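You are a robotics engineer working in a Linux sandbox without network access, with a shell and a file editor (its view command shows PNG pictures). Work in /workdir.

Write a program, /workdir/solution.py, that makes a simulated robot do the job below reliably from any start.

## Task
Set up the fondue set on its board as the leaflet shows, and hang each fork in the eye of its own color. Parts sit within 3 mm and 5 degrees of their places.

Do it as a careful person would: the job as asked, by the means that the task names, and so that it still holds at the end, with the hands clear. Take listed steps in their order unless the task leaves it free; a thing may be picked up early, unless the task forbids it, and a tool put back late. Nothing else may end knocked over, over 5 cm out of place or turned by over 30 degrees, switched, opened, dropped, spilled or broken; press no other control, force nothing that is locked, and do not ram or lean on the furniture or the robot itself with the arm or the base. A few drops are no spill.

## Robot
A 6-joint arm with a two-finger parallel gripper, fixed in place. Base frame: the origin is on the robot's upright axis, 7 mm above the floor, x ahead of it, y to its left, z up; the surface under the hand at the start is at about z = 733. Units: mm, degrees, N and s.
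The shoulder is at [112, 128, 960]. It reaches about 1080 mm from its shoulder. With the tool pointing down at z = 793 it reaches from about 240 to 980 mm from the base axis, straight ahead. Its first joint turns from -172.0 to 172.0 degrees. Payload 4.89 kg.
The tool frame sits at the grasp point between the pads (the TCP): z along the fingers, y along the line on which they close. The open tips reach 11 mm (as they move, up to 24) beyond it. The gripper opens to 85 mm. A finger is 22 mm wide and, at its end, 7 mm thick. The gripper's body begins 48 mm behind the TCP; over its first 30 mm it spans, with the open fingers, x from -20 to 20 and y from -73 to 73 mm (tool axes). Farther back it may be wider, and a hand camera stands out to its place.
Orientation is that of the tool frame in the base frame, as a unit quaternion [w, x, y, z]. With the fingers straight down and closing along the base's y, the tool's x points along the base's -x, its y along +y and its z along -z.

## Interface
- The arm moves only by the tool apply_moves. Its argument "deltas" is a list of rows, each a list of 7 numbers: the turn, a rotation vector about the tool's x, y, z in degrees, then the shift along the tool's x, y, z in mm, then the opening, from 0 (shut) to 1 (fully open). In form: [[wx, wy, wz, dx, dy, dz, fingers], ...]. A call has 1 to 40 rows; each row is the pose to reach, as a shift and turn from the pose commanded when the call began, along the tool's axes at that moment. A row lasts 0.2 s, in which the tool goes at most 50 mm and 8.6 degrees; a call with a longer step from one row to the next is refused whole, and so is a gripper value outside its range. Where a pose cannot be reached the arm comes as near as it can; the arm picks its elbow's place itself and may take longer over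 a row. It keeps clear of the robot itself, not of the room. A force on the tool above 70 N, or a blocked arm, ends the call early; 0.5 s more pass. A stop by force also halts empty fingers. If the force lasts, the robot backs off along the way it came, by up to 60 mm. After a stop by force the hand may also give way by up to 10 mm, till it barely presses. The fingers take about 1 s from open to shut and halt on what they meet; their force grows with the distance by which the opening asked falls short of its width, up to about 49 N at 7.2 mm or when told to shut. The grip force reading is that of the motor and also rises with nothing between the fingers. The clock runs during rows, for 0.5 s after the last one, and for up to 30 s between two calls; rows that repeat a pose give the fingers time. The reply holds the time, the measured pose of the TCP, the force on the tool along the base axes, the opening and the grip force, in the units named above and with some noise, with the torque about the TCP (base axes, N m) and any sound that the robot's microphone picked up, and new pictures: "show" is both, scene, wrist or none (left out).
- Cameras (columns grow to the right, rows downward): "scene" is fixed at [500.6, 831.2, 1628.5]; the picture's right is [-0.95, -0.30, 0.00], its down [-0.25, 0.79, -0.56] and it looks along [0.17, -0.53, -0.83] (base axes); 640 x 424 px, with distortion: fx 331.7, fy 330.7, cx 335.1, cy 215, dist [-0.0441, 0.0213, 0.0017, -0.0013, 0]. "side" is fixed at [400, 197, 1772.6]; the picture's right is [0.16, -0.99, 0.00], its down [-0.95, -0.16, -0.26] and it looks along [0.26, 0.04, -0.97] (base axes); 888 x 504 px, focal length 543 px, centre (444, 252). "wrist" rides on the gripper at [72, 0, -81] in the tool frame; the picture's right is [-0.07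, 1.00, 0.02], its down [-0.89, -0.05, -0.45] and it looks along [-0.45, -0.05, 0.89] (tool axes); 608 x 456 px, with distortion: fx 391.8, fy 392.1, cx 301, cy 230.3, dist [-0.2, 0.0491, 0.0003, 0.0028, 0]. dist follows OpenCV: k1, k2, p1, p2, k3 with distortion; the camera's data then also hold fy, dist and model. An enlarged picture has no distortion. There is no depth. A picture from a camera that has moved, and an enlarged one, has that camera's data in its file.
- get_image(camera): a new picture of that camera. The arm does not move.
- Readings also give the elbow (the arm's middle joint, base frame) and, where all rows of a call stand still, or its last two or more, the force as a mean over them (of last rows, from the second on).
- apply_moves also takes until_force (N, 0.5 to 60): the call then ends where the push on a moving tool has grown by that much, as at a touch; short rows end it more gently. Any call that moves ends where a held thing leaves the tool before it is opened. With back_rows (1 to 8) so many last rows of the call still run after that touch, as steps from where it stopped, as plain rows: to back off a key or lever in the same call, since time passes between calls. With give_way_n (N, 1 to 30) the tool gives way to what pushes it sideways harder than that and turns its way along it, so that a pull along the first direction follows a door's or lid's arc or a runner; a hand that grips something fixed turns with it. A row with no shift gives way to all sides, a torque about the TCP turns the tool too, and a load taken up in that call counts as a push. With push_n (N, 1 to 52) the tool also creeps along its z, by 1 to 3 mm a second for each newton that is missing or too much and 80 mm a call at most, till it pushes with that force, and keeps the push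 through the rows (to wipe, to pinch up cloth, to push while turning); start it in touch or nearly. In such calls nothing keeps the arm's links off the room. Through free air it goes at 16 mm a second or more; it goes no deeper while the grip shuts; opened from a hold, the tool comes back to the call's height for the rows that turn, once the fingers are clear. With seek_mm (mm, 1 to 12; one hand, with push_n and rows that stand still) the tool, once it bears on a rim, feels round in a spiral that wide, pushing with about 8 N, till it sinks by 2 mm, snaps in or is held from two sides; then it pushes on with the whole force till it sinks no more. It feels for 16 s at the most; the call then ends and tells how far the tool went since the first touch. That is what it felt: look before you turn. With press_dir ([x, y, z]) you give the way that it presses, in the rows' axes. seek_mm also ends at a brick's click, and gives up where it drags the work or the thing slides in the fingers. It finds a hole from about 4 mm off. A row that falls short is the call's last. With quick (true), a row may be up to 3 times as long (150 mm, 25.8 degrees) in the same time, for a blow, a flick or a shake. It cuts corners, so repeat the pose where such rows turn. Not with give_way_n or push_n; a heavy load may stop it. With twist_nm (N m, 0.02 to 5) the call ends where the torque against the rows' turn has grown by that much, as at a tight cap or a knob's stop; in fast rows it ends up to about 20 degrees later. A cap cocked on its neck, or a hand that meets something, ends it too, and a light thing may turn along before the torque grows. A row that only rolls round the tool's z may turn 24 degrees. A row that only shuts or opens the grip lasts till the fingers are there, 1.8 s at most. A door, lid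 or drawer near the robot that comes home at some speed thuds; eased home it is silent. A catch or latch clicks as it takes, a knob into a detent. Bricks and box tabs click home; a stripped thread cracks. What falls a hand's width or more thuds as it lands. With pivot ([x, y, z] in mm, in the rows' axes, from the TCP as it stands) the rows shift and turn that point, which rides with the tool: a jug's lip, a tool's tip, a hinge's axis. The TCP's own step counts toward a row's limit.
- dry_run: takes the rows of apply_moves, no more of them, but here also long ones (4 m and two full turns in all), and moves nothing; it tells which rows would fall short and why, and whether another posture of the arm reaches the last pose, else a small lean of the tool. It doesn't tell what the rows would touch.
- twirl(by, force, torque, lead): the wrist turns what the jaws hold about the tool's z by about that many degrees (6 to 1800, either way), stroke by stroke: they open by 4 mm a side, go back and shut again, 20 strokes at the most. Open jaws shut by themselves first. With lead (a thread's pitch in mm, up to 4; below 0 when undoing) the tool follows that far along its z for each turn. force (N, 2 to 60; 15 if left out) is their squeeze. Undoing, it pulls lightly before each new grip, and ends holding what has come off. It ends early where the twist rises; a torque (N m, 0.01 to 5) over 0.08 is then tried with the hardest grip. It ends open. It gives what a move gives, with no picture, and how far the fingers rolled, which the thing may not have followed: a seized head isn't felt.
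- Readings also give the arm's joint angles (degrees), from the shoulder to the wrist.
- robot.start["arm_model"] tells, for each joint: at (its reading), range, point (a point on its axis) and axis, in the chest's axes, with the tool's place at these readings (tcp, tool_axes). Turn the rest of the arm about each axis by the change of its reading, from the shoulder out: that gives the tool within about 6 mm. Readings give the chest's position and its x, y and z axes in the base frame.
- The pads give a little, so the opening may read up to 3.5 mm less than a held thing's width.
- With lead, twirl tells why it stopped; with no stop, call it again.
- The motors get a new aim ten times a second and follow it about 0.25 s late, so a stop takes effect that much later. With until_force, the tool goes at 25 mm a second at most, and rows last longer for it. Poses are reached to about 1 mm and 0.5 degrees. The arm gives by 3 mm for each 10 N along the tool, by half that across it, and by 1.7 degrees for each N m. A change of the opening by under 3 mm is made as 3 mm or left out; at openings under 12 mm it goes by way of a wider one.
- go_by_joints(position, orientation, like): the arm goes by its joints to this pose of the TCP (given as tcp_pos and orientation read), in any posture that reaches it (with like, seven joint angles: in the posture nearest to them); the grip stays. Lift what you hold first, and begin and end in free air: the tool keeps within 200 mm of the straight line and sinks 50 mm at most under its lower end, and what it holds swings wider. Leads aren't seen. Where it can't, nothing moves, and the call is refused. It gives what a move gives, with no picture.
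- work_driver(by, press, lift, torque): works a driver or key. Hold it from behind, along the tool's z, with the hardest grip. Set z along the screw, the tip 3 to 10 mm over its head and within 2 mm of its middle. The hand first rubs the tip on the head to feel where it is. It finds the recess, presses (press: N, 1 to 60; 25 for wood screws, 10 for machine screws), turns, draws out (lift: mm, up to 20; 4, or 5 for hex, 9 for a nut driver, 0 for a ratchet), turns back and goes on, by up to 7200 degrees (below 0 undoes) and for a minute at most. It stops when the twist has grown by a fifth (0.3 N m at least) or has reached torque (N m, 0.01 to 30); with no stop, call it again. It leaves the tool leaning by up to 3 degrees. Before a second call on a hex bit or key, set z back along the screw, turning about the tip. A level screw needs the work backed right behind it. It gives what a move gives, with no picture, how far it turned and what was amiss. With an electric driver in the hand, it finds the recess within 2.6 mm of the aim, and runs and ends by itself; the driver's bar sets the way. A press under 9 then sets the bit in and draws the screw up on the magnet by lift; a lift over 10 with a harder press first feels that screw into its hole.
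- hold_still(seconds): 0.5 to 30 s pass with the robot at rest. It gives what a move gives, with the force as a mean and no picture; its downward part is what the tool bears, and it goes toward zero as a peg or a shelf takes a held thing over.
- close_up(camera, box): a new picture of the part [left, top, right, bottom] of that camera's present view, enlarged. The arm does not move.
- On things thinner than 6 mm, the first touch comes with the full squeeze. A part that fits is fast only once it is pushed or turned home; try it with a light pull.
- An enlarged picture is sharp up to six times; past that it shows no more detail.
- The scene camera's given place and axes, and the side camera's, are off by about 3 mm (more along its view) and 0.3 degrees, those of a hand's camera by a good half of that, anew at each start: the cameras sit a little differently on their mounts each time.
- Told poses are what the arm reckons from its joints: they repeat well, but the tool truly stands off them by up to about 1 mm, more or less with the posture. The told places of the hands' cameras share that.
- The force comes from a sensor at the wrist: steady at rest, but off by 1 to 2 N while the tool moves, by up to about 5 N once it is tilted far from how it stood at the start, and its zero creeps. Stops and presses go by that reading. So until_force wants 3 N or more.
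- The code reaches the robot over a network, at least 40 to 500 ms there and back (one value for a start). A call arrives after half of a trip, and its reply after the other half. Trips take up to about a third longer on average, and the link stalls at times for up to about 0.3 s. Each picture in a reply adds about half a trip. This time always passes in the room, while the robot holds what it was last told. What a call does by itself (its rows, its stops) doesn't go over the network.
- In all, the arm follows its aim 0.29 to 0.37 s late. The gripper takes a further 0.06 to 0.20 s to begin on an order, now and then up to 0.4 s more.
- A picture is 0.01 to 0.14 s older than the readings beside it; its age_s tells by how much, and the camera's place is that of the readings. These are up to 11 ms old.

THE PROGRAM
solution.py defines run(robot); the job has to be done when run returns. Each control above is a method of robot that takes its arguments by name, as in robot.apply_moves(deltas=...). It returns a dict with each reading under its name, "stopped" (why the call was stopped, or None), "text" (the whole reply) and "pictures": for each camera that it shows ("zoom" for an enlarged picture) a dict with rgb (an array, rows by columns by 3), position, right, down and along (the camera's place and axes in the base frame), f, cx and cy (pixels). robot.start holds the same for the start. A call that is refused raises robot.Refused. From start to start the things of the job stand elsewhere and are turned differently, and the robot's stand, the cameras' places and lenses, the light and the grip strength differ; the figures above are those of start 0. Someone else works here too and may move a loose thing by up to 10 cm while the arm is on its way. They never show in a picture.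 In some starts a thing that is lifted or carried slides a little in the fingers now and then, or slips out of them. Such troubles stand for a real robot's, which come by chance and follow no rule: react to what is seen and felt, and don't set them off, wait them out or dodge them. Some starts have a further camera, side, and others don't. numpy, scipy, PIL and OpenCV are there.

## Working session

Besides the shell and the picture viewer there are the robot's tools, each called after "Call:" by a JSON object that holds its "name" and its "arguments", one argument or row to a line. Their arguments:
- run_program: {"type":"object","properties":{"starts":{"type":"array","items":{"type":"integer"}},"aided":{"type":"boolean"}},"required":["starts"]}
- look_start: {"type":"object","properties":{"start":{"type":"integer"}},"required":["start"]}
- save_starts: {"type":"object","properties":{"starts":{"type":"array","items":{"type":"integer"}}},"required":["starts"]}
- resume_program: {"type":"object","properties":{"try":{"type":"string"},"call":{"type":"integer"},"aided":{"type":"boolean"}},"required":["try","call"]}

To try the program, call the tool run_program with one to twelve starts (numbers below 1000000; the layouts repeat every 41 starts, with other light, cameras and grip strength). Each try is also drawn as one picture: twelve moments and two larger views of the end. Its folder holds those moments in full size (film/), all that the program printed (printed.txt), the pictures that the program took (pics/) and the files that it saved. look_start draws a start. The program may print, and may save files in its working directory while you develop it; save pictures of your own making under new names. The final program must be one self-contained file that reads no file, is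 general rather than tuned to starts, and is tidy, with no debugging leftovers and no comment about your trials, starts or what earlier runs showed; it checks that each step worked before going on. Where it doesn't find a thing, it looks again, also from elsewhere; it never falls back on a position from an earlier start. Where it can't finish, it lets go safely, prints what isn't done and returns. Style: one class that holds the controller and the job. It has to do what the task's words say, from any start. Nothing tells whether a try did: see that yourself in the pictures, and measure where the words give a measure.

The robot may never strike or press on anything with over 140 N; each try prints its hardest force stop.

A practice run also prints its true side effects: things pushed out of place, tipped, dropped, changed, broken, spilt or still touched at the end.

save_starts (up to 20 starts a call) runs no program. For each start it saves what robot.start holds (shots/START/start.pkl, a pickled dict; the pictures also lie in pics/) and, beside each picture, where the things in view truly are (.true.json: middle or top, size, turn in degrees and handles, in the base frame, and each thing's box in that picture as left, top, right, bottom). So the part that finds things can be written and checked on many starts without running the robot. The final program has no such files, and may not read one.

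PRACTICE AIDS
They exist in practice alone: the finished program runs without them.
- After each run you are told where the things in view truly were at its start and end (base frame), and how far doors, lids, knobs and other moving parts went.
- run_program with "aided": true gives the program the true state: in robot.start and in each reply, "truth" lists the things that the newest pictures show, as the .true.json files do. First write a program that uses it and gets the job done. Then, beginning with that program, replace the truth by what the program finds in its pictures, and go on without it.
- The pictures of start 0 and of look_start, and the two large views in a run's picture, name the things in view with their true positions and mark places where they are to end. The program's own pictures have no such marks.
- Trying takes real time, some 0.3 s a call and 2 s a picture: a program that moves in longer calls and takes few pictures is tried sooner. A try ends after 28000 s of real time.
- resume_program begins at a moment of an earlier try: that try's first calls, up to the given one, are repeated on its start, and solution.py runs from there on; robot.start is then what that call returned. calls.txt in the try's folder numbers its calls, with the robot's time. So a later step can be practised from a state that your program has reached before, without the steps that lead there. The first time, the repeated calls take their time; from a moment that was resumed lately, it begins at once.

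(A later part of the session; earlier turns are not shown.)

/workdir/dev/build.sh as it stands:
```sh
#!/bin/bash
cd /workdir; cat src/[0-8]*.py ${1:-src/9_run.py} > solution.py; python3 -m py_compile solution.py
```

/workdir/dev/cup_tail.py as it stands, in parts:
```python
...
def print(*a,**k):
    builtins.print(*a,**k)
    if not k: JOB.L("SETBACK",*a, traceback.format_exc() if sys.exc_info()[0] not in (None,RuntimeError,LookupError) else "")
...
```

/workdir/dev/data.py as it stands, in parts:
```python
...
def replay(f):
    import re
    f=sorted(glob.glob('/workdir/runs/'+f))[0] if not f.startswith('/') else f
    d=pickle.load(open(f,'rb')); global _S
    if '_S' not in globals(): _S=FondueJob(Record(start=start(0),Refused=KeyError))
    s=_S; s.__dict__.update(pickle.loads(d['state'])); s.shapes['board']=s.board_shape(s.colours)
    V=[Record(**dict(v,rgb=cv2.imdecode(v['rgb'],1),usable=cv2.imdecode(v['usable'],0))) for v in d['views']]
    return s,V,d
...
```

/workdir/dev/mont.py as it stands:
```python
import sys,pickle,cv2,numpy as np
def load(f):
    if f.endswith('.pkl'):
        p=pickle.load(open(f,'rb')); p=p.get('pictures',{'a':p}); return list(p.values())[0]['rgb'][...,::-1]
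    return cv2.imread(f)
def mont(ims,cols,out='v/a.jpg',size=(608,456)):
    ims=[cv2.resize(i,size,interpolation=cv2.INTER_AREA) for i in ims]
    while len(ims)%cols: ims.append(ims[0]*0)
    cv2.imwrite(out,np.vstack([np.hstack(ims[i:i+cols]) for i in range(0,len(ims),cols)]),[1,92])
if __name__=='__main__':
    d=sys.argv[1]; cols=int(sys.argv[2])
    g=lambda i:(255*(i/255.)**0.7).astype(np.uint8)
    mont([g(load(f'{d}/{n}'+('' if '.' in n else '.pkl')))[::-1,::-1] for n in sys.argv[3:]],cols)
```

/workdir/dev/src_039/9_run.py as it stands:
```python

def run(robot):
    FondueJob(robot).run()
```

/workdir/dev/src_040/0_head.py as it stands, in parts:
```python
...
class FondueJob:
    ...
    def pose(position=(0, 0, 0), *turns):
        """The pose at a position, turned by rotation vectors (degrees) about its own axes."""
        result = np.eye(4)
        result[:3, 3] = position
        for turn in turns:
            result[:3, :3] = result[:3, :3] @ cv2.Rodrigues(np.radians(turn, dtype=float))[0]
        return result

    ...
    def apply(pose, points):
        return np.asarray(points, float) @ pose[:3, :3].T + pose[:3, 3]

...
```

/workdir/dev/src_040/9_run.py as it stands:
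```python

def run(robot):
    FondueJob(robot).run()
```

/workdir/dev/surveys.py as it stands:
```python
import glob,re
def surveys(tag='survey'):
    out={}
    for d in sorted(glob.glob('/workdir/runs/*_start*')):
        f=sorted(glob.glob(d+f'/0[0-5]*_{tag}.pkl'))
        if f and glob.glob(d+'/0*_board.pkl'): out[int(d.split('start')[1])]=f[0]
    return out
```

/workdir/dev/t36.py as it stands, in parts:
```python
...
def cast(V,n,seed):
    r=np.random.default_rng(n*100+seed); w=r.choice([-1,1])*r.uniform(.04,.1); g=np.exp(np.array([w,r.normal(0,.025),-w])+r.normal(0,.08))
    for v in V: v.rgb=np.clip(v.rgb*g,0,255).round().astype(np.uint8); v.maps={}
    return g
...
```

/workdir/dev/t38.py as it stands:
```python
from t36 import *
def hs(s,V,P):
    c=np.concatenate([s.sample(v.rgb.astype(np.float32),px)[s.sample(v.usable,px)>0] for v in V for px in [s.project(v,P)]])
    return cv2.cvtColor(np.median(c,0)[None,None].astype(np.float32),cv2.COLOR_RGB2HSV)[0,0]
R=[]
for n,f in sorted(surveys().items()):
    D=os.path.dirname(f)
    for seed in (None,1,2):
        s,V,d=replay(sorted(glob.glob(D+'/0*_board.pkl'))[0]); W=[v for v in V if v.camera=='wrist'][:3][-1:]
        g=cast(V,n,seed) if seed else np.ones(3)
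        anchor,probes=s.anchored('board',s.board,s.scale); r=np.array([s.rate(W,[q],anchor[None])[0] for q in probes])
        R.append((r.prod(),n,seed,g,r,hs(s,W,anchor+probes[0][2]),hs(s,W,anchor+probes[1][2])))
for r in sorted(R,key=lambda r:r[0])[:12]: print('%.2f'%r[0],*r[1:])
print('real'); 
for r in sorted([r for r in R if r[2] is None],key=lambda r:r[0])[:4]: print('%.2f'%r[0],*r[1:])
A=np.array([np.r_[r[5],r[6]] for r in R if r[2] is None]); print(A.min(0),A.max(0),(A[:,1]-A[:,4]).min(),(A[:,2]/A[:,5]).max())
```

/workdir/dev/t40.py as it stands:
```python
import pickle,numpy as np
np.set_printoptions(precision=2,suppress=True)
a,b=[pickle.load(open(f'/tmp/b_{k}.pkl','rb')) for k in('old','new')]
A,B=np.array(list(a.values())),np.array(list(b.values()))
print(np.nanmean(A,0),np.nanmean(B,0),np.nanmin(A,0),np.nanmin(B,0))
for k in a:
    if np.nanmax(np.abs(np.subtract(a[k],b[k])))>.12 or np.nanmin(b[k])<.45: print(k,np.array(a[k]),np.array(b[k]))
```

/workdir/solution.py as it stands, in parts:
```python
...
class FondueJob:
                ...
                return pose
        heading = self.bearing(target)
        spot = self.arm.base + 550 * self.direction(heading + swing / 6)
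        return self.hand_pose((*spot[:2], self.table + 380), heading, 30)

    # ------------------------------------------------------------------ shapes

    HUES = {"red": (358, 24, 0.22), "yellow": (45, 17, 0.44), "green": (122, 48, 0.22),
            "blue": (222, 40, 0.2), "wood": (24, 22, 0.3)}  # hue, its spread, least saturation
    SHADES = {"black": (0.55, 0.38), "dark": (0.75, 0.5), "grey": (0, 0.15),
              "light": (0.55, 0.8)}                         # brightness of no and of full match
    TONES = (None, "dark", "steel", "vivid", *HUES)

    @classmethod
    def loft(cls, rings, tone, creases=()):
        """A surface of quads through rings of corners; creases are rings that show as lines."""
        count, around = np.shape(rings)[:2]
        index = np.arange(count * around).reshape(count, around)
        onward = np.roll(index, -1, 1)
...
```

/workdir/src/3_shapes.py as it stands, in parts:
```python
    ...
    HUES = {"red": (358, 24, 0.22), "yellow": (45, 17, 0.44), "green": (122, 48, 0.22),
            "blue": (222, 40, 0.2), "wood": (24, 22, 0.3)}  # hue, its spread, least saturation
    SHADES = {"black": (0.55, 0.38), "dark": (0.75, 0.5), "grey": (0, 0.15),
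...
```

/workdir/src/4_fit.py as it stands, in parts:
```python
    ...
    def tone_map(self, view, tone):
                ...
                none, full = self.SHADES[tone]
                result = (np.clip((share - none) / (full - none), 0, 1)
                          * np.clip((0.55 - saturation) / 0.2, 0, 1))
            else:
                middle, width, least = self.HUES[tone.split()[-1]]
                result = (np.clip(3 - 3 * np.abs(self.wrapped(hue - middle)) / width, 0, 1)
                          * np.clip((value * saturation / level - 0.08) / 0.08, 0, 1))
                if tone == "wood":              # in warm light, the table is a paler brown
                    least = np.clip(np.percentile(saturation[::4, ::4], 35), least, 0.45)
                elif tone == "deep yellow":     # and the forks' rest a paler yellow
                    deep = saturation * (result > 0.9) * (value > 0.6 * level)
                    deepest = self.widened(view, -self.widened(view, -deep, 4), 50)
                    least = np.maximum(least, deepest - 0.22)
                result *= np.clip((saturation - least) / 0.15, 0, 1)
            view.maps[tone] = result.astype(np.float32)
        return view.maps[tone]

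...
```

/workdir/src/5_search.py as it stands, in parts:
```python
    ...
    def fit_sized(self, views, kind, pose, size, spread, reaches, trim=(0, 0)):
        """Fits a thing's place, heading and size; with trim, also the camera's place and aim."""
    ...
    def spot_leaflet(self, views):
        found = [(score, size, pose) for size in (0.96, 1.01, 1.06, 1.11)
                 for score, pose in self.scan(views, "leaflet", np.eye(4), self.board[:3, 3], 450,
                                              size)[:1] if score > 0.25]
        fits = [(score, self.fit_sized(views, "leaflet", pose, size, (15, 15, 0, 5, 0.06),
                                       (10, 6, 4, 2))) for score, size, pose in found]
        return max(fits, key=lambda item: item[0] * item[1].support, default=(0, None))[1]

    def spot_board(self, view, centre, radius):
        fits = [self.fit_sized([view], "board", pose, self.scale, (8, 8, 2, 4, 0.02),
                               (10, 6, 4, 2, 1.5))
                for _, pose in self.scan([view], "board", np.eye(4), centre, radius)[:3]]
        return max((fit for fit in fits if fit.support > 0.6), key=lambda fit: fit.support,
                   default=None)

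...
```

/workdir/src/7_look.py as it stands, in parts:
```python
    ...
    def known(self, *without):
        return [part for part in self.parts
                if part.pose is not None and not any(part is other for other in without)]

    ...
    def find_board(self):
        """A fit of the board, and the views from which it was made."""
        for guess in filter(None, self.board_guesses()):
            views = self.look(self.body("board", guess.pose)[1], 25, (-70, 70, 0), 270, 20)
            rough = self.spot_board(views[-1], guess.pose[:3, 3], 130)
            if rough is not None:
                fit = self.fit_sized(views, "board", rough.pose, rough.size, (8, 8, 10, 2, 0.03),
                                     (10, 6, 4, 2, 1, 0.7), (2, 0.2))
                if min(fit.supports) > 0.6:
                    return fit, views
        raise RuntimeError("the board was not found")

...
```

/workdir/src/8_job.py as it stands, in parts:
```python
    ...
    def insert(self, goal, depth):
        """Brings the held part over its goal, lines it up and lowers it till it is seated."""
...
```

```bash
cd /workdir && python3 - <<'E'
import sys; sys.path.insert(0,'dev'); from ed import *
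sub('4','''                    least = np.clip(np.percentile(saturation[::4, ::4], 35), least, 0.45)
''','''                    least = np.clip(np.percentile(saturation * (result > 0), 35), least, 0.45)
''')
sub('3','"wood": (24, 22, 0.3)}  # hue','"wood": (24, 22, 0.2)}  # hue')
sub('7','''            rough = self.spot_board(views[-1], guess.pose[:3, 3], 130)
            if rough is not None:
                fit = self.fit_sized(views, "board", rough.pose, rough.size, (8, 8, 10, 2, 0.03),
                                     (10, 6, 4, 2, 1, 0.7), (2, 0.2))
                if min(fit.supports) > 0.6:
                    return fit, views
''','''            rough = self.spot_board(views[-1], guess.pose[:3, 3], 130) or guess
            fit = self.fit_sized(views, "board", rough.pose, rough.size, (8, 8, 10, 2, 0.03),
                                 (10, 6, 4, 2, 1, 0.7), (2, 0.2))
            if min(fit.supports) > 0.6:
                return fit, views
''')
E
dev/build.sh; cd dev; export OMP_NUM_THREADS=1 OPENBLAS_NUM_THREADS=1
cat > t42.py <<'E'
from t36 import *
for n,f in sorted(surveys('explore').items()):
    out=[]
    for seed in (None,1):
        s,V,d=replay(f); L=s.leaflet; s.leaflet=None; s.borders=[]
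        if seed: cast(V,n,seed)
        r=s.spot_leaflet(V); out.append(-1 if r is None or L is None else round(np.linalg.norm((r.pose-L.pose)[:3,3])))
    if max(out)>12 or min(out)<0: print(n,out,L is not None,flush=True)
print('done')
E
timeout 570 python3 t42.py new > /tmp/l_new.txt & timeout 560 python3 t37.py new; python3 t40.py; python3 t38.py new | head -5; wait; cat /tmp/l_new.txt
```

```text
[0.86 1.   0.99 0.82 0.88 0.85] [0.89 1.   0.99 0.82 0.88 0.77] [0.   1.   0.54 0.5  0.68 0.  ] [0.84 1.   0.54 0.5  0.68 0.  ]
(7, None) [0.89 1.   1.   0.97 0.91 0.89] [0.89 1.   1.   0.97 0.91 0.  ]
(12, 1) [0.87 1.   1.   0.76 0.84 0.89] [0.86 1.   1.   0.76 0.84 0.  ]
(21, None) [0.86 1.   1.   0.69 0.94 0.88] [0.86 1.   1.   0.69 0.94 0.  ]
(22, None) [0.86 1.   1.   0.8  0.94 0.85] [0.85 1.   1.   0.8  0.94 0.  ]
(22, 1) [0.85 1.   1.   0.79 0.94 0.  ] [0.85 1.   1.   0.79 0.94 0.  ]
(28, 1) [0.86 1.   1.   0.77 0.93 0.  ] [0.86 1.   1.   0.77 0.93 0.  ]
(32, 1) [0.84 1.   1.   0.81 0.94 0.75] [0.84 1.   1.   0.81 0.94 0.  ]
(35, 1) [0.   1.   1.   0.7  0.93 0.  ] [0.89 1.   1.   0.7  0.93 0.  ]
(37, 1) [0.   1.   1.   0.94 0.68 0.89] [0.92 1.   1.   0.94 0.68 0.85]
(1034, None) [0.93 1.   0.97 0.89 0.89 0.75] [0.93 1.   0.97 0.89 0.89 0.  ]
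(1038, 1) [0.   1.   1.   0.83 0.86 0.93] [0.9  1.   1.   0.83 0.86 0.93]
(1041, None) [0.87 1.   1.   0.8  0.84 0.91] [0.87 1.   1.   0.8  0.84 0.  ]
(1041, 1) [0.86 1.   1.   0.77 0.83 0.  ] [0.86 1.   1.   0.77 0.83 0.  ]
(1043, None) [0.89 1.   1.   0.89 0.94 0.87] [0.89 1.   1.   0.89 0.94 0.  ]
(1044, None) [0.92 1.   1.   0.85 0.84 0.9 ] [0.93 1.   1.   0.85 0.84 0.  ]
(1045, None) [0.94 1.   1.   0.71 0.83 0.  ] [0.94 1.   1.   0.71 0.83 0.  ]
(1045, 1) [0.93 1.   1.   0.71 0.83 0.92] [0.93 1.   1.   0.71 0.83 0.  ]
(1048, 1) [0.   1.   1.   0.92 0.91 0.82] [0.94 1.   1.   0.92 0.91 0.81]
(1051, 1) [0.93 1.   1.   0.98 0.85 0.92] [0.94 1.   1.   0.98 0.85 0.  ]
0.46 1045 2 [0.91 1.05 1.06] [0.57 1.   0.81 1.  ] [ 40.44   0.46 125.04] [102.63   0.15 170.56]
0.60 35 1 [1.14 1.06 0.96] [1.   0.97 0.97 0.64] [ 20.88   0.7  115.45] [ 24.29   0.42 166.19]
0.63 37 1 [0.84 0.96 1.03] [0.88 0.71 1.   1.  ] [ 25.73   0.34 126.9 ] [150.     0.08 142.22]
0.67 1041 1 [1.   0.92 0.86] [1.   0.98 1.   0.68] [ 23.74   0.64 132.63] [ 30.86   0.44 158.94]
0.67 8 1 [1.01 1.13 1.14] [0.76 1.   0.88 1.  ] [ 42.23   0.41 119.38] [115.11   0.11 162.54]
done
```

```bash
cd /workdir && python3 - <<'E'
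import sys; sys.path.insert(0,'dev'); from ed import *
sub('3','''"wood": (24, 22, 0.2)}  # hue, its spread, least saturation''','''"wood": (24, 22, 0.27)}  # hue, spread, least saturation''')
sub('3','''"light": (0.55, 0.8)}                         # brightness of no and of full match''','''"light": (0.55, 0.8)}                          # brightness of no and of full match''')
E
dev/build.sh; awk 'length>100' solution.py; cd dev; export OMP_NUM_THREADS=1 OPENBLAS_NUM_THREADS=1
(python3 t36.py new 1 > /tmp/c_new1.txt 2>&1 &) ; timeout 560 python3 t37.py new; python3 t40.py; (python3 t36.py new 0 > /tmp/c_new.txt 2>&1 &)
```

```text
[0.86 1.   0.99 0.82 0.88 0.85] [0.88 1.   0.99 0.82 0.88 0.83] [0.   1.   0.54 0.5  0.68 0.  ] [0.   1.   0.54 0.5  0.68 0.  ]
(22, None) [0.86 1.   1.   0.8  0.94 0.85] [0.85 1.   1.   0.8  0.94 0.  ]
(22, 1) [0.85 1.   1.   0.79 0.94 0.  ] [0.85 1.   1.   0.79 0.94 0.  ]
(28, 1) [0.86 1.   1.   0.77 0.93 0.  ] [0.86 1.   1.   0.77 0.93 0.  ]
(35, 1) [0.   1.   1.   0.7  0.93 0.  ] [0.89 1.   1.   0.7  0.93 0.  ]
(37, 1) [0.   1.   1.   0.94 0.68 0.89] [0.   1.   1.   0.94 0.68 0.85]
(1038, 1) [0.   1.   1.   0.83 0.86 0.93] [0.9  1.   1.   0.83 0.86 0.93]
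(1041, None) [0.87 1.   1.   0.8  0.84 0.91] [0.87 1.   1.   0.8  0.84 0.  ]
(1041, 1) [0.86 1.   1.   0.77 0.83 0.  ] [0.86 1.   1.   0.77 0.83 0.  ]
(1045, None) [0.94 1.   1.   0.71 0.83 0.  ] [0.94 1.   1.   0.71 0.83 0.  ]
(1048, 1) [0.   1.   1.   0.92 0.91 0.82] [0.94 1.   1.   0.92 0.91 0.81]
```

```bash
sleep 570; cat /tmp/c_new.txt; echo; cat /tmp/c_new1.txt
```

```text
3 [0.93 1.   1.07] survey ['leg 12', 'leg none'] close []
13 [0.93 0.89 0.85] survey ['leg none'] close []
18 [1.07 1.01 0.93] survey ['leg none'] close []
26 [0.83 0.91 0.99] survey ['leg none', 'leg none'] close []
28 [0.88 1.01 1.07] survey [] close [('green fork', [3.6])]

3 [0.87 0.88 0.97] survey ['leg 12', 'leg 12'] close []
8 [1.01 1.13 1.14] survey ['leg none'] close []
18 [1.1  1.06 1.01] survey ['leg none'] close []
26 [0.92 0.96 1.05] survey ['leg none', 'leg none'] close []
28 [1.16 1.05 0.97] survey [] close [('green fork', [3.8])]
```

```bash
sleep 570; pgrep -f t36.py | wc -l
```

```text
1
```

```bash
for i in $(seq 56); do grep -q done /tmp/c_new.txt && break; sleep 10; done; cat /tmp/c_new.txt; echo; cat /tmp/c_new1.txt
```

```text
3 [0.93 1.   1.07] survey ['leg 12', 'leg none'] close []
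13 [0.93 0.89 0.85] survey ['leg none'] close []
18 [1.07 1.01 0.93] survey ['leg none'] close []
26 [0.83 0.91 0.99] survey ['leg none', 'leg none'] close []
28 [0.88 1.01 1.07] survey [] close [('green fork', [3.6])]
33 [0.9  0.96 1.07] survey ['red fork none'] close []
34 [1.21 1.13 1.1 ] survey ['leg none'] close []
1038 [0.84 0.86 0.95] survey ['leg none', 'leg none'] close []
1041 [1.07 0.97 0.9 ] survey ['leg none'] close []
done

3 [0.87 0.88 0.97] survey ['leg 12', 'leg 12'] close []
8 [1.01 1.13 1.14] survey ['leg none'] close []
18 [1.1  1.06 1.01] survey ['leg none'] close []
26 [0.92 0.96 1.05] survey ['leg none', 'leg none'] close []
28 [1.16 1.05 0.97] survey [] close [('green fork', [3.8])]
33 [0.92 0.98 1.06] survey ['red fork none'] close []
34 [1.07 1.04 0.95] survey ['leg none'] close []
35 [1.14 1.06 0.96] survey ['leg none', 'leg none'] close []
38 [1.01 0.98 0.93] survey ['leg none'] close []
39 [1.06 1.19 1.29] survey ['leg none', 'leg none'] close []
1036 [0.93 0.86 0.8 ] survey ['leg none', 'leg none', 'leg none'] close []
1038 [1.11 1.04 0.94] survey ['leg none'] close []
1041 [1.   0.92 0.86] survey ['leg none'] close []
1048 [0.76 0.84 0.92] survey ['leg none', 'blue fork 78'] close []
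done
```

```bash
cd /workdir && python3 - <<'E'
import sys; sys.path.insert(0,'dev'); from ed import *
sub('3','''"wood": (24, 22, 0.27)}  # hue, spread, least saturation''','''"wood": (24, 22, 0.3)}  # hue, its spread, least saturation''')
sub('3','''"light": (0.55, 0.8)}                          # brightness of no and of full match''','''"light": (0.55, 0.8)}                         # brightness of no and of full match''')
E
dev/build.sh; awk 'length>100' solution.py; diff dev/sol_040.py solution.py | head -150; dev/build.sh dev/log_tail.py
```

```text
495a496,500
>     def widened(self, view, image, width):
>         """For each pixel, the greatest value in a square around it, so wide on the table (mm)."""
>         size = int(width * view.lens[0, 0] / abs(view.pose[2, 3] - self.table)) | 1
>         return ndimage.maximum_filter(image, size)
> 
508,509c513
<                 width = int(2 * view.lens[0, 0] / abs(view.pose[2, 3] - self.table)) | 1
<                 result = np.clip(cv2.dilate(slope, np.ones((width, width))) / 0.05 - 0.3, 0, 1)
---
>                 result = np.clip(self.widened(view, slope, 2) / 0.05 - 0.3, 0, 1)
520c524
<                 middle, width, least = self.HUES[tone]
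---
>                 middle, width, least = self.HUES[tone.split()[-1]]
522d525
<                           * np.clip((saturation - least) / 0.15, 0, 1)
523a527,533
>                 if tone == "wood":              # in warm light, the table is a paler brown
>                     least = np.clip(np.percentile(saturation * (result > 0), 35), least, 0.45)
>                 elif tone == "deep yellow":     # and the forks' rest a paler yellow
>                     deep = saturation * (result > 0.9) * (value > 0.6 * level)
>                     deepest = self.widened(view, -self.widened(view, -deep, 4), 50)
>                     least = np.maximum(least, deepest - 0.22)
>                 result *= np.clip((saturation - least) / 0.15, 0, 1)
694c704
<             colour = kind.split()[0]
---
>             colour = kind.split()[0].replace("yellow", "deep yellow")
722,723c732,734
<                       ("dark", True, [self.SEAT + r * self.direction(angle) + 28 * Z
<                                       for angle in self.SOCKETS for r in (44, 52, 60)])],
---
>                       ("dark", True, [self.apply(self.socket(angle, 32), wall)
>                                       for angle in self.SOCKETS
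>                                       for wall in grid((-8, 8), (-4, 4), (0,))])],
848d858
<         width = int(3 * view.lens[0, 0] / abs(view.pose[2, 3] - self.table)) | 1
850c860
<             shade = {"black": "dark", "grey": "dark", "light": "steel"}.get(tone, tone)
---
>             shade = {"black": "dark", "grey": "dark", "light": "steel"}.get(tone, tone.split()[-1])
852c862
<             veil = cv2.dilate(alike.astype(np.float32), np.ones((width, width)))
---
>             veil = self.widened(view, alike.astype(np.float32), 3)
1319,1324c1329,1333
<             rough = self.spot_board(views[-1], guess.pose[:3, 3], 130)
<             if rough is not None:
<                 fit = self.fit_sized(views, "board", rough.pose, rough.size, (8, 8, 10, 2, 0.03),
<                                      (10, 6, 4, 2, 1, 0.7), (2, 0.2))
<                 if min(fit.supports) > 0.6:
<                     return fit, views
---
>             rough = self.spot_board(views[-1], guess.pose[:3, 3], 130) or guess
>             fit = self.fit_sized(views, "board", rough.pose, rough.size, (8, 8, 10, 2, 0.03),
>                                  (10, 6, 4, 2, 1, 0.7), (2, 0.2))
>             if min(fit.supports) > 0.6:
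>                 return fit, views
1384c1393
<     def overview(self):
---
>     def overview(self, shift=(0, 0)):
1387c1396
<         frame = self.pose(centre + 380 * Z, self.bearing(centre) * Z)
---
>         frame = self.pose(centre + (*shift, 380), self.bearing(centre) * Z)
1389,1390c1398,1399
<         stations = ((-190, -230, -12, -12), (-100, -200, -70, 0), (50, -230, -12, -5),
<                     (50, 20, 0, -5), (-190, 20, 0, -12), (-190, 270, 13, -12),
---
>         stations = ((-190, -230, -12, -12), (-320, -200, -18, -12), (-100, -200, -70, 0),
>                     (50, -230, -12, -5), (50, 20, 0, -5), (-190, 20, 0, -12), (-190, 270, 13, -12),
1394c1403,1404
<             if pose is not None and min(self.room(pose, self.FULL_GAP, self.obstacles())) > 15:
---
>             if (pose is not None and np.hypot(*(pose[:3, 3] - self.arm.base)[:2]) > 380
>                     and min(self.room(pose, self.FULL_GAP, self.obstacles())) > 15):
1601c1611
<             self.survey(self.overview())
---
>             self.survey(self.overview(self.random.uniform(-50, 50, 2)))
2059c2069
<         bearing = self.bearing(self.aim[:3, 3])
---
>         bearing = np.clip(self.bearing(self.aim[:3, 3]), -45, 45)
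```

Call:
{"name": "run_program", "arguments": {
  "starts": [1058,33,1043,1045],
  "aided": true
}}

```text
start 1058: the program ran to its end; ended at 1049 s after 424 calls; force stops 0; side effects: none; picture: runs/043_start1058/film.png
truly, at the start (base frame, mm): fondue board middle [782.0, 364.0, 791.0], turned -160.0 degrees; burner cup middle [609.0, 352.0, 749.0], turned -24.0 degrees; burner cover middle [733.0, 155.0, 744.0], turned 27.0 degrees; stand leg middle [789.0, -4.0, 779.0], turned 124.0 degrees; stand leg middle [820.0, 18.0, 779.0], turned 124.0 degrees; stand leg middle [852.0, 39.0, 779.0], turned -59.0 degrees; stand ring middle [693.0, -147.0, 744.0], turned 1.0 degrees; fondue pot middle [607.0, 640.0, 766.0], turned -96.0 degrees; pot lid middle [845.0, 564.0, 755.0], turned 174.0 degrees; green fondue fork middle [613.0, 90.0, 757.0], turned -86.0 degrees; red fondue fork middle [604.0, -52.0, 757.0], turned -81.0 degrees; blue fondue fork middle [593.0, 47.0, 757.0], turned -105.0 degrees; yellow fondue fork middle [612.0, -7.0, 757.0], turned -94.0 degrees; fork rest middle [600.0, 23.0, 746.0], turned -86.0 degrees; leg rack middle [820.0, 18.0, 746.0], turned 34.0 degrees
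truly, at the end (base frame, mm): fondue board middle [809.0, 378.0, 791.0], turned -160.0 degrees; burner cup middle [845.0, 391.0, 765.0], turned -111.0 degrees; burner cover middle [845.0, 391.0, 780.0], turned 33.0 degrees; stand leg middle [862.0, 344.0, 789.0], turned 110.0 degrees; stand leg middle [877.0, 429.0, 789.0], turned 50.0 degrees; stand leg middle [796.0, 400.0, 789.0], turned -10.0 degrees; stand ring middle [845.0, 391.0, 827.0], turned 61.0 degrees; fondue pot middle [869.0, 411.0, 858.0], turned -140.0 degrees; pot lid middle [845.0, 391.0, 899.0], turned 174.0 degrees; green fondue fork middle [727.0, 330.0, 830.0], turned 20.0 degrees; red fondue fork middle [704.0, 395.0, 830.0], turned 20.0 degrees; blue fondue fork middle [738.0, 299.0, 830.0], turned -160.0 degrees; yellow fondue fork middle [716.0, 362.0, 830.0], turned 20.0 degrees; fork rest middle [600.0, 23.0, 746.0], turned -86.0 degrees
cup: the board is no longer where it was
cup: it has slipped out of the fingers
The fondue set is set up.

start 33: the program ran to its end; ended at 1186 s after 513 calls; force stops 0; side effects: fondue fork blue on the floor; picture: runs/043_start33/film.png
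truly, at the start (base frame, mm): fondue board middle [782.0, 364.0, 791.0], turned -160.0 degrees; burner cup middle [609.0, 352.0, 749.0], turned -24.0 degrees; burner cover middle [733.0, 155.0, 744.0], turned 27.0 degrees; stand leg middle [789.0, -4.0, 779.0], turned 124.0 degrees; stand leg middle [820.0, 18.0, 779.0], turned 124.0 degrees; stand leg middle [852.0, 39.0, 779.0], turned -59.0 degrees; stand ring middle [693.0, -147.0, 744.0], turned 1.0 degrees; fondue pot middle [607.0, 640.0, 766.0], turned -96.0 degrees; pot lid middle [845.0, 564.0, 755.0], turned 174.0 degrees; green fondue fork middle [613.0, 90.0, 757.0], turned -86.0 degrees; red fondue fork middle [604.0, -52.0, 757.0], turned -81.0 degrees; blue fondue fork middle [593.0, 47.0, 757.0], turned -105.0 degrees; yellow fondue fork middle [612.0, -7.0, 757.0], turned -94.0 degrees; fork rest middle [600.0, 23.0, 746.0], turned -86.0 degrees; leg rack middle [820.0, 18.0, 746.0], turned 34.0 degrees
truly, at the end (base frame, mm): fondue board middle [782.0, 364.0, 791.0], turned -160.0 degrees; burner cup middle [818.0, 377.0, 765.0], turned 66.0 degrees; burner cover middle [817.0, 377.0, 780.0], turned 42.0 degrees; stand leg middle [835.0, 331.0, 789.0], turned 110.0 degrees; stand leg middle [849.0, 415.0, 789.0], turned 50.0 degrees; stand leg middle [769.0, 386.0, 789.0], turned -10.0 degrees; stand ring middle [818.0, 378.0, 827.0], turned 31.0 degrees; fondue pot middle [842.0, 397.0, 858.0], turned -140.0 degrees; pot lid middle [818.0, 378.0, 899.0], turned 174.0 degrees; green fondue fork middle [613.0, 90.0, 757.0], turned -86.0 degrees; red fondue fork middle [604.0, -52.0, 757.0], turned -81.0 degrees; blue fondue fork middle [186.0, 134.0, 2.0], turned 142.0 degrees; yellow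 fondue fork middle [612.0, -7.0, 757.0], turned -94.0 degrees; fork rest middle [600.0, 23.0, 746.0], turned -86.0 degrees
blue fork: it has slipped out of the fingers
Giving up: the blue fork was not found
Not done: blue fork, green fork, yellow fork, red fork

start 1043: the program ran to its end; ended at 1296 s after 479 calls; force stops 0; side effects: none; picture: runs/043_start1043/film.png
truly, at the start (base frame, mm): fondue board middle [545.0, -355.0, 800.0], turned -130.0 degrees; burner cup middle [482.0, -148.0, 757.0], turned -67.0 degrees; burner cover middle [344.0, -335.0, 751.0], turned 25.0 degrees; stand leg middle [345.0, -686.0, 787.0], turned 37.0 degrees; stand leg middle [378.0, -711.0, 787.0], turned -145.0 degrees; stand leg middle [392.0, -750.0, 787.0], turned 36.0 degrees; stand ring middle [456.0, -563.0, 751.0], turned -158.0 degrees; fondue pot middle [638.0, -29.0, 774.0], turned -155.0 degrees; pot lid middle [274.0, -469.0, 762.0], turned 123.0 degrees; green fondue fork middle [854.0, -189.0, 764.0], turned -38.0 degrees; red fondue fork middle [775.0, -151.0, 764.0], turned -15.0 degrees; blue fondue fork middle [823.0, -169.0, 764.0], turned -34.0 degrees; yellow fondue fork middle [735.0, -132.0, 764.0], turned -26.0 degrees; fondue leaflet middle [791.0, -506.0, 872.0], turned -126.0 degrees
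truly, at the end (base frame, mm): fondue board middle [545.0, -355.0, 800.0], turned -130.0 degrees; burner cup middle [570.0, -325.0, 772.0], turned -67.0 degrees; burner cover middle [570.0, -325.0, 788.0], turned 55.0 degrees; stand leg middle [610.0, -358.0, 798.0], turned -40.0 degrees; stand leg middle [579.0, -274.0, 798.0], turned -100.0 degrees; stand leg middle [522.0, -343.0, 798.0], turned 20.0 degrees; stand ring middle [570.0, -325.0, 838.0], turned -114.0 degrees; fondue pot middle [583.0, -295.0, 870.0], turned -112.0 degrees; pot lid middle [571.0, -325.0, 912.0], turned 166.0 degrees; green fondue fork middle [497.0, -441.0, 841.0], turned 50.0 degrees; red fondue fork middle [442.0, -395.0, 841.0], turned 50.0 degrees; blue fondue fork middle [525.0, -464.0, 841.0], turned 51.0 degrees; yellow fondue fork middle [470.0, -418.0, 841.0], turned 50.0 degrees
cover: it has slipped out of the fingers
pot: it no longer lies where it was seen
The fondue set is set up.

start 1045: the program ran to its end; ended at 961 s after 416 calls; force stops 0; side effects: none; picture: runs/043_start1045/film.png
truly, at the start (base frame, mm): fondue board middle [815.0, 237.0, 799.0], turned 109.0 degrees; burner cup middle [662.0, 163.0, 757.0], turned 116.0 degrees; burner cover middle [578.0, 425.0, 752.0], turned -110.0 degrees; stand leg middle [799.0, -73.0, 787.0], turned -92.0 degrees; stand leg middle [837.0, -75.0, 787.0], turned 87.0 degrees; stand leg middle [875.0, -77.0, 787.0], turned 87.0 degrees; stand ring middle [860.0, 53.0, 752.0], turned -106.0 degrees; fondue pot middle [640.0, 616.0, 774.0], turned -155.0 degrees; pot lid middle [888.0, 555.0, 763.0], turned -20.0 degrees; green fondue fork middle [650.0, -29.0, 765.0], turned -88.0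 degrees; red fondue fork middle [673.0, 60.0, 765.0], turned -93.0 degrees; blue fondue fork middle [683.0, -61.0, 765.0], turned -69.0 degrees; yellow fondue fork middle [655.0, 16.0, 765.0], turned -71.0 degrees; fork rest middle [655.0, -13.0, 754.0], turned -84.0 degrees
truly, at the end (base frame, mm): fondue board middle [816.0, 237.0, 799.0], turned 109.0 degrees; burner cup middle [829.0, 201.0, 773.0], turned 126.0 degrees; burner cover middle [829.0, 200.0, 788.0], turned -110.0 degrees; stand leg middle [781.0, 185.0, 797.0], turned -161.0 degrees; stand leg middle [865.0, 168.0, 797.0], turned 139.0 degrees; stand leg middle [838.0, 249.0, 797.0], turned 79.0 degrees; stand ring middle [827.0, 200.0, 835.0], turned -92.0 degrees; fondue pot middle [848.0, 176.0, 866.0], turned 130.0 degrees; pot lid middle [828.0, 200.0, 907.0], turned -50.0 degrees; green fondue fork middle [769.0, 319.0, 838.0], turned 109.0 degrees; red fondue fork middle [834.0, 341.0, 838.0], turned 109.0 degrees; blue fondue fork middle [737.0, 308.0, 838.0], turned 109.0 degrees; yellow fondue fork middle [802.0, 330.0, 838.0], turned 109.0 degrees; fork rest middle [655.0, -13.0, 754.0], turned -84.0 degrees
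The fondue set is set up.
```

```bash
cd /workdir && dev/build.sh; grep -n -A12 "FIND blue" runs/043_start33/log.txt | cut -c1-260; grep -h "survey missing\|borders" runs/043_*/log.txt | cut -c1-200; ls runs/043_start33/film; sed -n 215,353p src/6_plan.py
```

```text
61:#256 t575 c79 FIND blue fork err[0.1 0.9 1. ] tilt 90.0/90 yaw -104/-105
62-#256 t575 c82   plan blue fork cost 19/42 tilt 30 gap 20
63-#263 t596 c82   take [80.5] err[-0.5 -0.3  1. ] tilt 90.0/90 yaw -105/-104 gap 12.5/12.4 [-0.9  0.1  1.2]
64-    #265 stop stopped in row 5: the held thing left the tool; the commanded pose is now the measured one [-1.2, -0.1, 0.8] gap 0.0 tcp [522.3, 65.4, 905.2]
65-#265 t599 c82 SETBACK blue fork: it has slipped out of the fingers 
66-#270 t611 c82   track [84] False
67-#308 t692 c100 survey missing ['blue fork'] leaflet 0.83 fixed ['scene', 'side'] scenery 7460 WRONG []
68-#340 t768 c116 survey missing ['blue fork'] leaflet 0.83 fixed ['scene', 'side'] scenery 7460 WRONG []
69-#372 t843 c132 survey missing ['blue fork'] leaflet 0.83 fixed ['scene', 'side'] scenery 7460 WRONG []
70-#404 t917 c147 survey missing ['blue fork'] leaflet 0.83 fixed ['scene', 'side'] scenery 7460 WRONG []
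71-#436 t993 c163 survey missing ['blue fork'] leaflet 0.83 fixed ['scene', 'side'] scenery 7460 WRONG []
72-#468 t1067 c178 survey missing ['blue fork'] leaflet 0.83 fixed ['scene', 'side'] scenery 7460 WRONG []
73-#500 t1140 c193 survey missing ['blue fork'] leaflet 0.83 fixed ['scene', 'side'] scenery 7460 WRONG []
#29 t57 c34 survey missing [] leaflet 0.86 fixed ['scene', 'side'] scenery 0 WRONG []
#29 t57 c36 borders [(141, -400), (-129, 558), (-39, 878), (51, 415)] fences [563, 785] scenery 8524
#271 t716 c103 survey missing ['pot'] leaflet 0.86 fixed ['scene', 'side'] scenery 8524 WRONG []
#32 t50 c34 survey missing [] leaflet 0.86 fixed ['scene', 'side'] scenery 0 WRONG []
#32 t50 c37 borders [(-174, -575), (-84, 409), (6, 1037), (96, 562)] fences [414, 932] scenery 7740
#32 t54 c41 survey missing [] leaflet 0.82 fixed ['scene', 'side'] scenery 0 WRONG []
#32 t54 c43 borders [(178, -512), (-92, 329), (-2, 983), (88, 686)] fences [334, 1056] scenery 5556
#31 t49 c36 survey missing [] leaflet 0.83 fixed ['scene', 'side'] scenery 0 WRONG []
#31 t49 c38 borders [(178, -512), (-92, 326), (-2, 983), (88, 688)] fences [331, 1058] scenery 7460
#308 t692 c100 survey missing ['blue fork'] leaflet 0.83 fixed ['scene', 'side'] scenery 7460 WRONG []
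#340 t768 c116 survey missing ['blue fork'] leaflet 0.83 fixed ['scene', 'side'] scenery 7460 WRONG []
#372 t843 c132 survey missing ['blue fork'] leaflet 0.83 fixed ['scene', 'side'] scenery 7460 WRONG []
#404 t917 c147 survey missing ['blue fork'] leaflet 0.83 fixed ['scene', 'side'] scenery 7460 WRONG []
#436 t993 c163 survey missing ['blue fork'] leaflet 0.83 fixed ['scene', 'side'] scenery 7460 WRONG []
#468 t1067 c178 survey missing ['blue fork'] leaflet 0.83 fixed ['scene', 'side'] scenery 7460 WRONG []
#500 t1140 c193 survey missing ['blue fork'] leaflet 0.83 fixed ['scene', 'side'] scenery 7460 WRONG []
00_0s.png
01_26s.png
02_107s.png
03_144s.png
04_218s.png
05_271s.png
06_385s.png
07_478s.png
08_661s.png
09_827s.png
10_1095s.png
11_1186s.png
        else:
            holds = [(0, self.pose(57 * Z, a * Z), 13, (20, 14)) for a in quarters]
        return [(cost, part.pose @ self.sized(frame), width * self.scale,
                 np.multiply(depths, self.scale)) for cost, frame, width, depths in holds]

    def grips(self, part, goal):
        """All the poses in which the hand might take a part to a goal, the handiest first."""
        down = -part.pose[:3, :3] @ goal[2, :3]         # the direction that is to point down
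        slant = 0.6 * self.angle(down, -Z)
        pad = self.box_corners(np.linspace(-11, 11, 12), (0,), np.linspace(-36, 0, 19))
        grips = []
        for cost, frame, width, depths in self.holds(part, goal):
            cost += 150 * frame[2, 1] ** 2
            cost += 25 * sum(np.linalg.norm(bad[:3, 3] - frame[:3, 3]) < 25
                             and abs(bad[:3, 1] @ frame[:3, 1]) > 0.9 for bad in self.bad_picks)
            for tilt, (rank, depth) in itertools.product(range(-50, 51, 5), enumerate(depths)):
                hand = self.hand_pose((0, 0, 0), 0, tilt)
                points = self.apply(hand, pad + self.tip_reach(width) * Z)
                top = points[:, 2].min() + depth
                hand[:3, 3] = -points[points[:, 2] < top, 0].mean(), 0, -top
                pick = frame @ hand
                lean = self.angle(pick[:3, 2], down)
                grips += [Record(pick=pick, width=width, gap=width + slack,
                                 cost=cost + 4 * rank ** 2 + 0.6 * abs(lean - slant) + extra)
                          for slack, extra in ((14, 0), (8, 3), (4, 8))
                          if 12 < width + slack <= self.FULL_GAP and lean < 82]
        return sorted(grips, key=lambda grip: grip.cost)

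    def effort(self, pose, gaps, points, rise):
        """How awkward it is to come down to a pose from so high above; infinite if it can't be."""
        angles, above = self.joints(pose), self.joints(self.shifted(pose, rise * Z))
        if angles is None or above is None or abs(angles[5]) > 168:
            return np.inf
        ease, (_, lean, elbow, _, yaw, roll) = self.ease(pose, gaps, points), angles
        tucked = max(lean + elbow - 175, 0)         # the forearm points back at the robot's stand
        return ((max(60 / ease - 15, 0) if ease else np.inf) + abs(roll) / 15 + 2 * tucked
                + 0.7 * max(28 - min(elbow, above[2]), 0) + max(abs(yaw - 90) - 60, 0))

    def accessible(self, pose, gap, points):
        return (self.effort(pose, gap, points, self.HOVER) < np.inf
                and self.open_above(pose, gap, points))

    @staticmethod
    def covered(own, points):
        """Whether a part, given by its own points, would catch on others if it were lifted."""
        beneath = cKDTree(own[:, :2]).query_ball_point(points[:, :2], 3)
        return sum(bool(below) and point[2] > own[below, 2].max() + 12
                   for point, below in zip(points, beneath)) > 2

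    def plan(self, part, goals, rise, limit=np.inf):
        """The best grip with which to bring a part to one of the goals, given as (cost, pose)."""
        here = self.obstacles(self.middle(part))
        there = self.obstacles(self.middle(part, goals[0][1]), part)
        best, known = None, {}

        def recall(test, pose, gaps, *more):
            key = (test, gaps, *(pose[:3] * 20).round().astype(int).flat)
            if key not in known:
                known[key] = test(pose, gaps, *more)
            return known[key]

        if self.covered(self.cloud(part), self.obstacles(self.middle(part), part)):
            return None
        for grip in self.grips(part, goals[0][1]):
            if grip.cost + goals[0][0] >= limit:
                break
            taken = grip.cost + self.effort(grip.pick, grip.gap, here, self.HOVER)
            hand, gaps = self.inverse(part.pose) @ grip.pick, (grip.width, grip.gap)
            for cost, goal in goals:
                if taken + cost >= limit:
                    break
                total = taken + cost + recall(self.effort, goal @ hand, gaps, there,
                                              max(rise, self.HOVER))
                if total < limit and all(recall(self.open_above, end, gaps, there)
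                                         for end in (grip.pick, goal @ hand)):
                    best, limit, grip.goal, grip.total = grip, total - 1, goal, total
        return best

    def touches(self, part):
        """Ways to bring the tips of the shut fingers just over a part, the handiest first."""
        own, points = self.cloud(part), self.obstacles(self.middle(part))
        tips = self.box_corners((-10, 10), (0,), (self.tip_reach(0),))
        found = []
        for top in self.random.choice(self.thinned(own, (6, 6, 1e4)), 4000):
            tilt = self.random.choice(range(-70, 71, 10))
            hand = self.hand_pose((0, 0, 0), self.random.uniform(0, 360), tilt)
            ends = self.apply(hand, tips)
            hand[:3, 3] = top + 4 * Z - ends[ends[:, 2] < ends[:, 2].min() + 1].mean(0)
            found.append((self.effort(hand, 0, points, self.HOVER) + abs(tilt) / 5
                          + np.linalg.norm((top - own.mean(0))[:2]), hand))
        return [Record(pick=hand, width=0, gap=0)
                for cost, hand in sorted(found, key=lambda item: item[0]) if cost < np.inf]

    def slides(self, part):
        """Level shifts that bring a part further into the open, the most helpful first."""
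        own, middle = self.cloud(part), self.middle(part)
        points, tree = self.obstacles(middle, part), cKDTree(own)
        raised, grips = points[points[:, 2] > own[:, 2].min() + 3], self.grips(part, part.pose)

        def contacts(shift):
            return np.sum(tree.query(raised - shift, distance_upper_bound=3)[0] < 3)

        def openness(shift):
            spot = middle + shift
            room = np.linalg.norm((raised - spot)[:, :2], axis=1) - 0.4 * (raised - spot)[:, 2]
            stretch = max(np.hypot(*(spot - self.arm.base)[:2]) - 850, 0)
            return min(room.min(), self.on_table(spot), 80) - stretch / 2

        def handy(shift):
            return not self.covered(own + shift, points) and any(
                self.accessible(self.shifted(grip.pick, shift), grip.gap, points)
                for grip in self.random.choice(grips[:len(grips) // 2], 300))

        gains, at_first = [], contacts(0)
        for direction in self.direction(np.arange(0, 360, 15)):
            for length in range(5, 101, 5):
                shift = length * direction
                tips = self.on_board(middle, -10) and not self.on_board(middle + shift, -10)
                if contacts(shift) > at_first + 2 or tips and not part.kind.endswith(self.SLIM):
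                    break
                if length in (10, 20, 35, 50, 75, 100):
                    gain = openness(shift) - openness(0) + 15 * handy(shift) - 8 * tips
                    gains.append((gain - length / 10, shift))
        return [shift for gain, shift in sorted(gains, key=lambda item: -item[0]) if gain > 0]

    def plan_drag(self, part):
        """A grip, or else a touch, with the way along which it slides a part into the open."""
        points, shifts = self.obstacles(self.middle(part), part), self.slides(part)
        grips = (grip for grip in self.grips(part, part.pose)
                 if self.accessible(grip.pick, grip.gap, points))
        for choice in (grips, self.touches(part)):
            for shift, grip in itertools.product(shifts, itertools.islice(choice, 60)):
                shares = np.linspace(0, 1, int(np.linalg.norm(shift) / 4) + 2)
                way = [self.shifted(grip.pick, share * shift) for share in shares]
                if (all(self.effort(pose, grip.width, points, 0) < np.inf for pose in way[::-2])
                        and self.accessible(way[-1], grip.gap, points)):
                    return grip, way
        return None, None
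```

View /workdir/runs/043_start33/film.png

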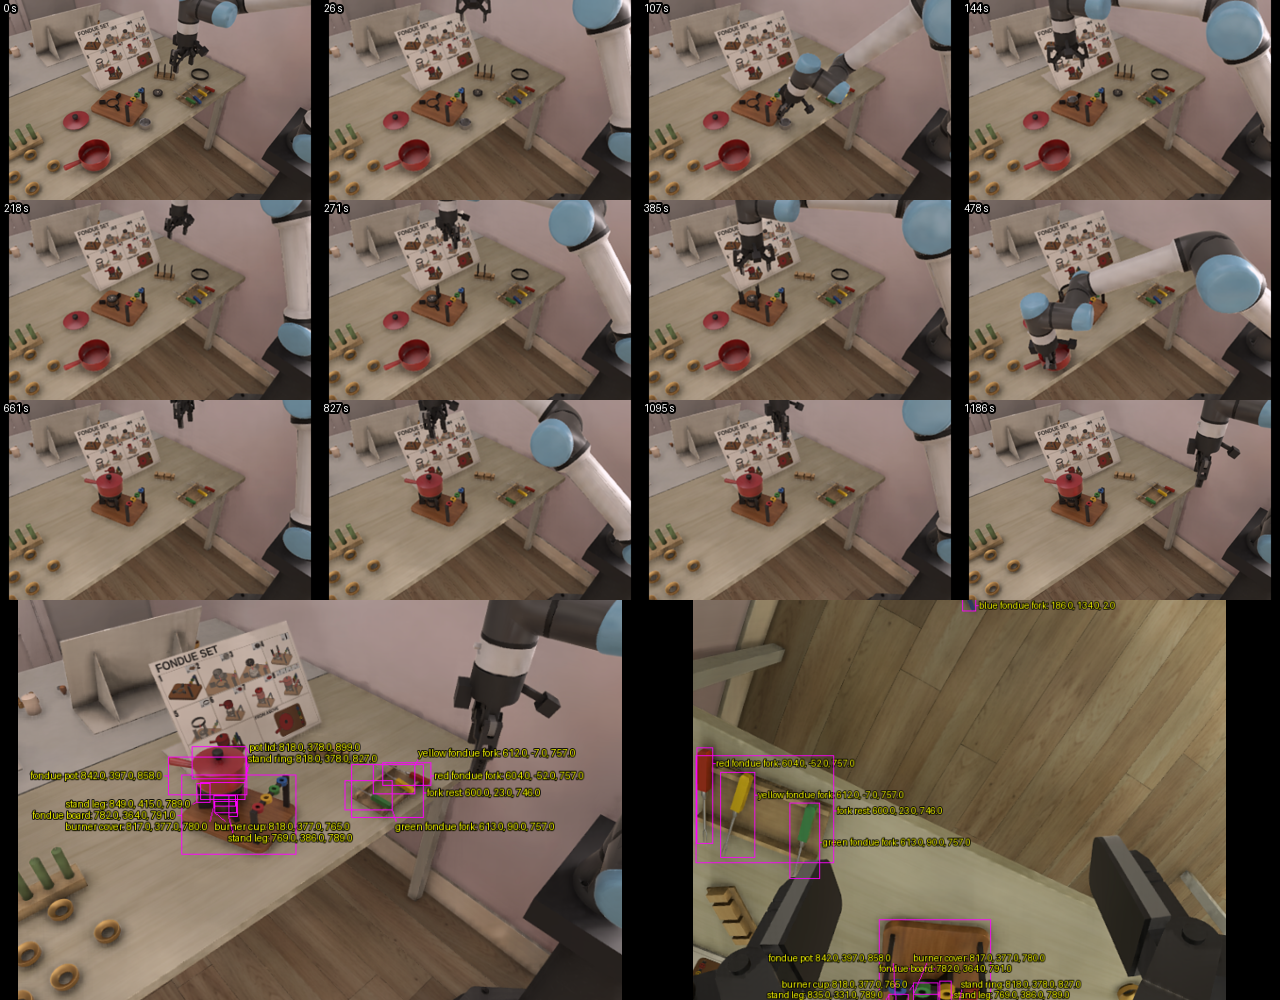

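```bash
cd /workdir && python3 --version && cat > dev/t43.py <<'E'
from data import *
from surveys import surveys
import os,collections
R=collections.defaultdict(list)
for n,f in sorted(surveys('explore').items()):
    s,V,d=replay(f)
    if not s.borders: continue
    nn,o=s.borders[0]
    for p in s.known():
        c=s.apply(p.pose,25*Z) if 'fork' in p.kind else p.pose[:3,3]
        R[p.kind.split()[-1]].append(o-c@nn)
for k,v in R.items(): print(k,np.percentile(v,(0,5,10,25,50,75)).round())
E
cd dev; python3 t43.py; cd ..; grep -h "left the tool" runs/0[2-4]*/log.txt | sed 's/.*in row \([0-9]*\).*tcp \(.*\)/\1 \2/' | sort -u | awk '{printf "%s:%d ",$1,$4-738}'
```

```text
Python 3.13.15
cup [  6.  24.  47.  57.  71. 108.]
cover [44. 47. 48. 56. 71. 95.]
leg [152. 228. 242. 275. 308. 347.]
ring [151. 185. 271. 288. 306. 324.]
pot [ 47.  73.  75. 104. 145. 314.]
lid [ 80.  84.  86. 113. 282. 316.]
fork [ 26.  57.  62.  79.  92. 108.]
1:73 1:74 10:264 11:268 12:265 13:262 14:207 15:115 15:133 16:221 16:263 18:265 19:146 2:49 20:284 22:205 24:204 3:43 3:40 37:212 4:74 4:74 4:91 4:113 4:79 4:115 4:98 4:109 4:76 4:67 4:136 4:174 4:116 5:165 5:167 5:99 6:136 6:160 7:221 7:119 8:133 8:227 8:224 9:237 
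```

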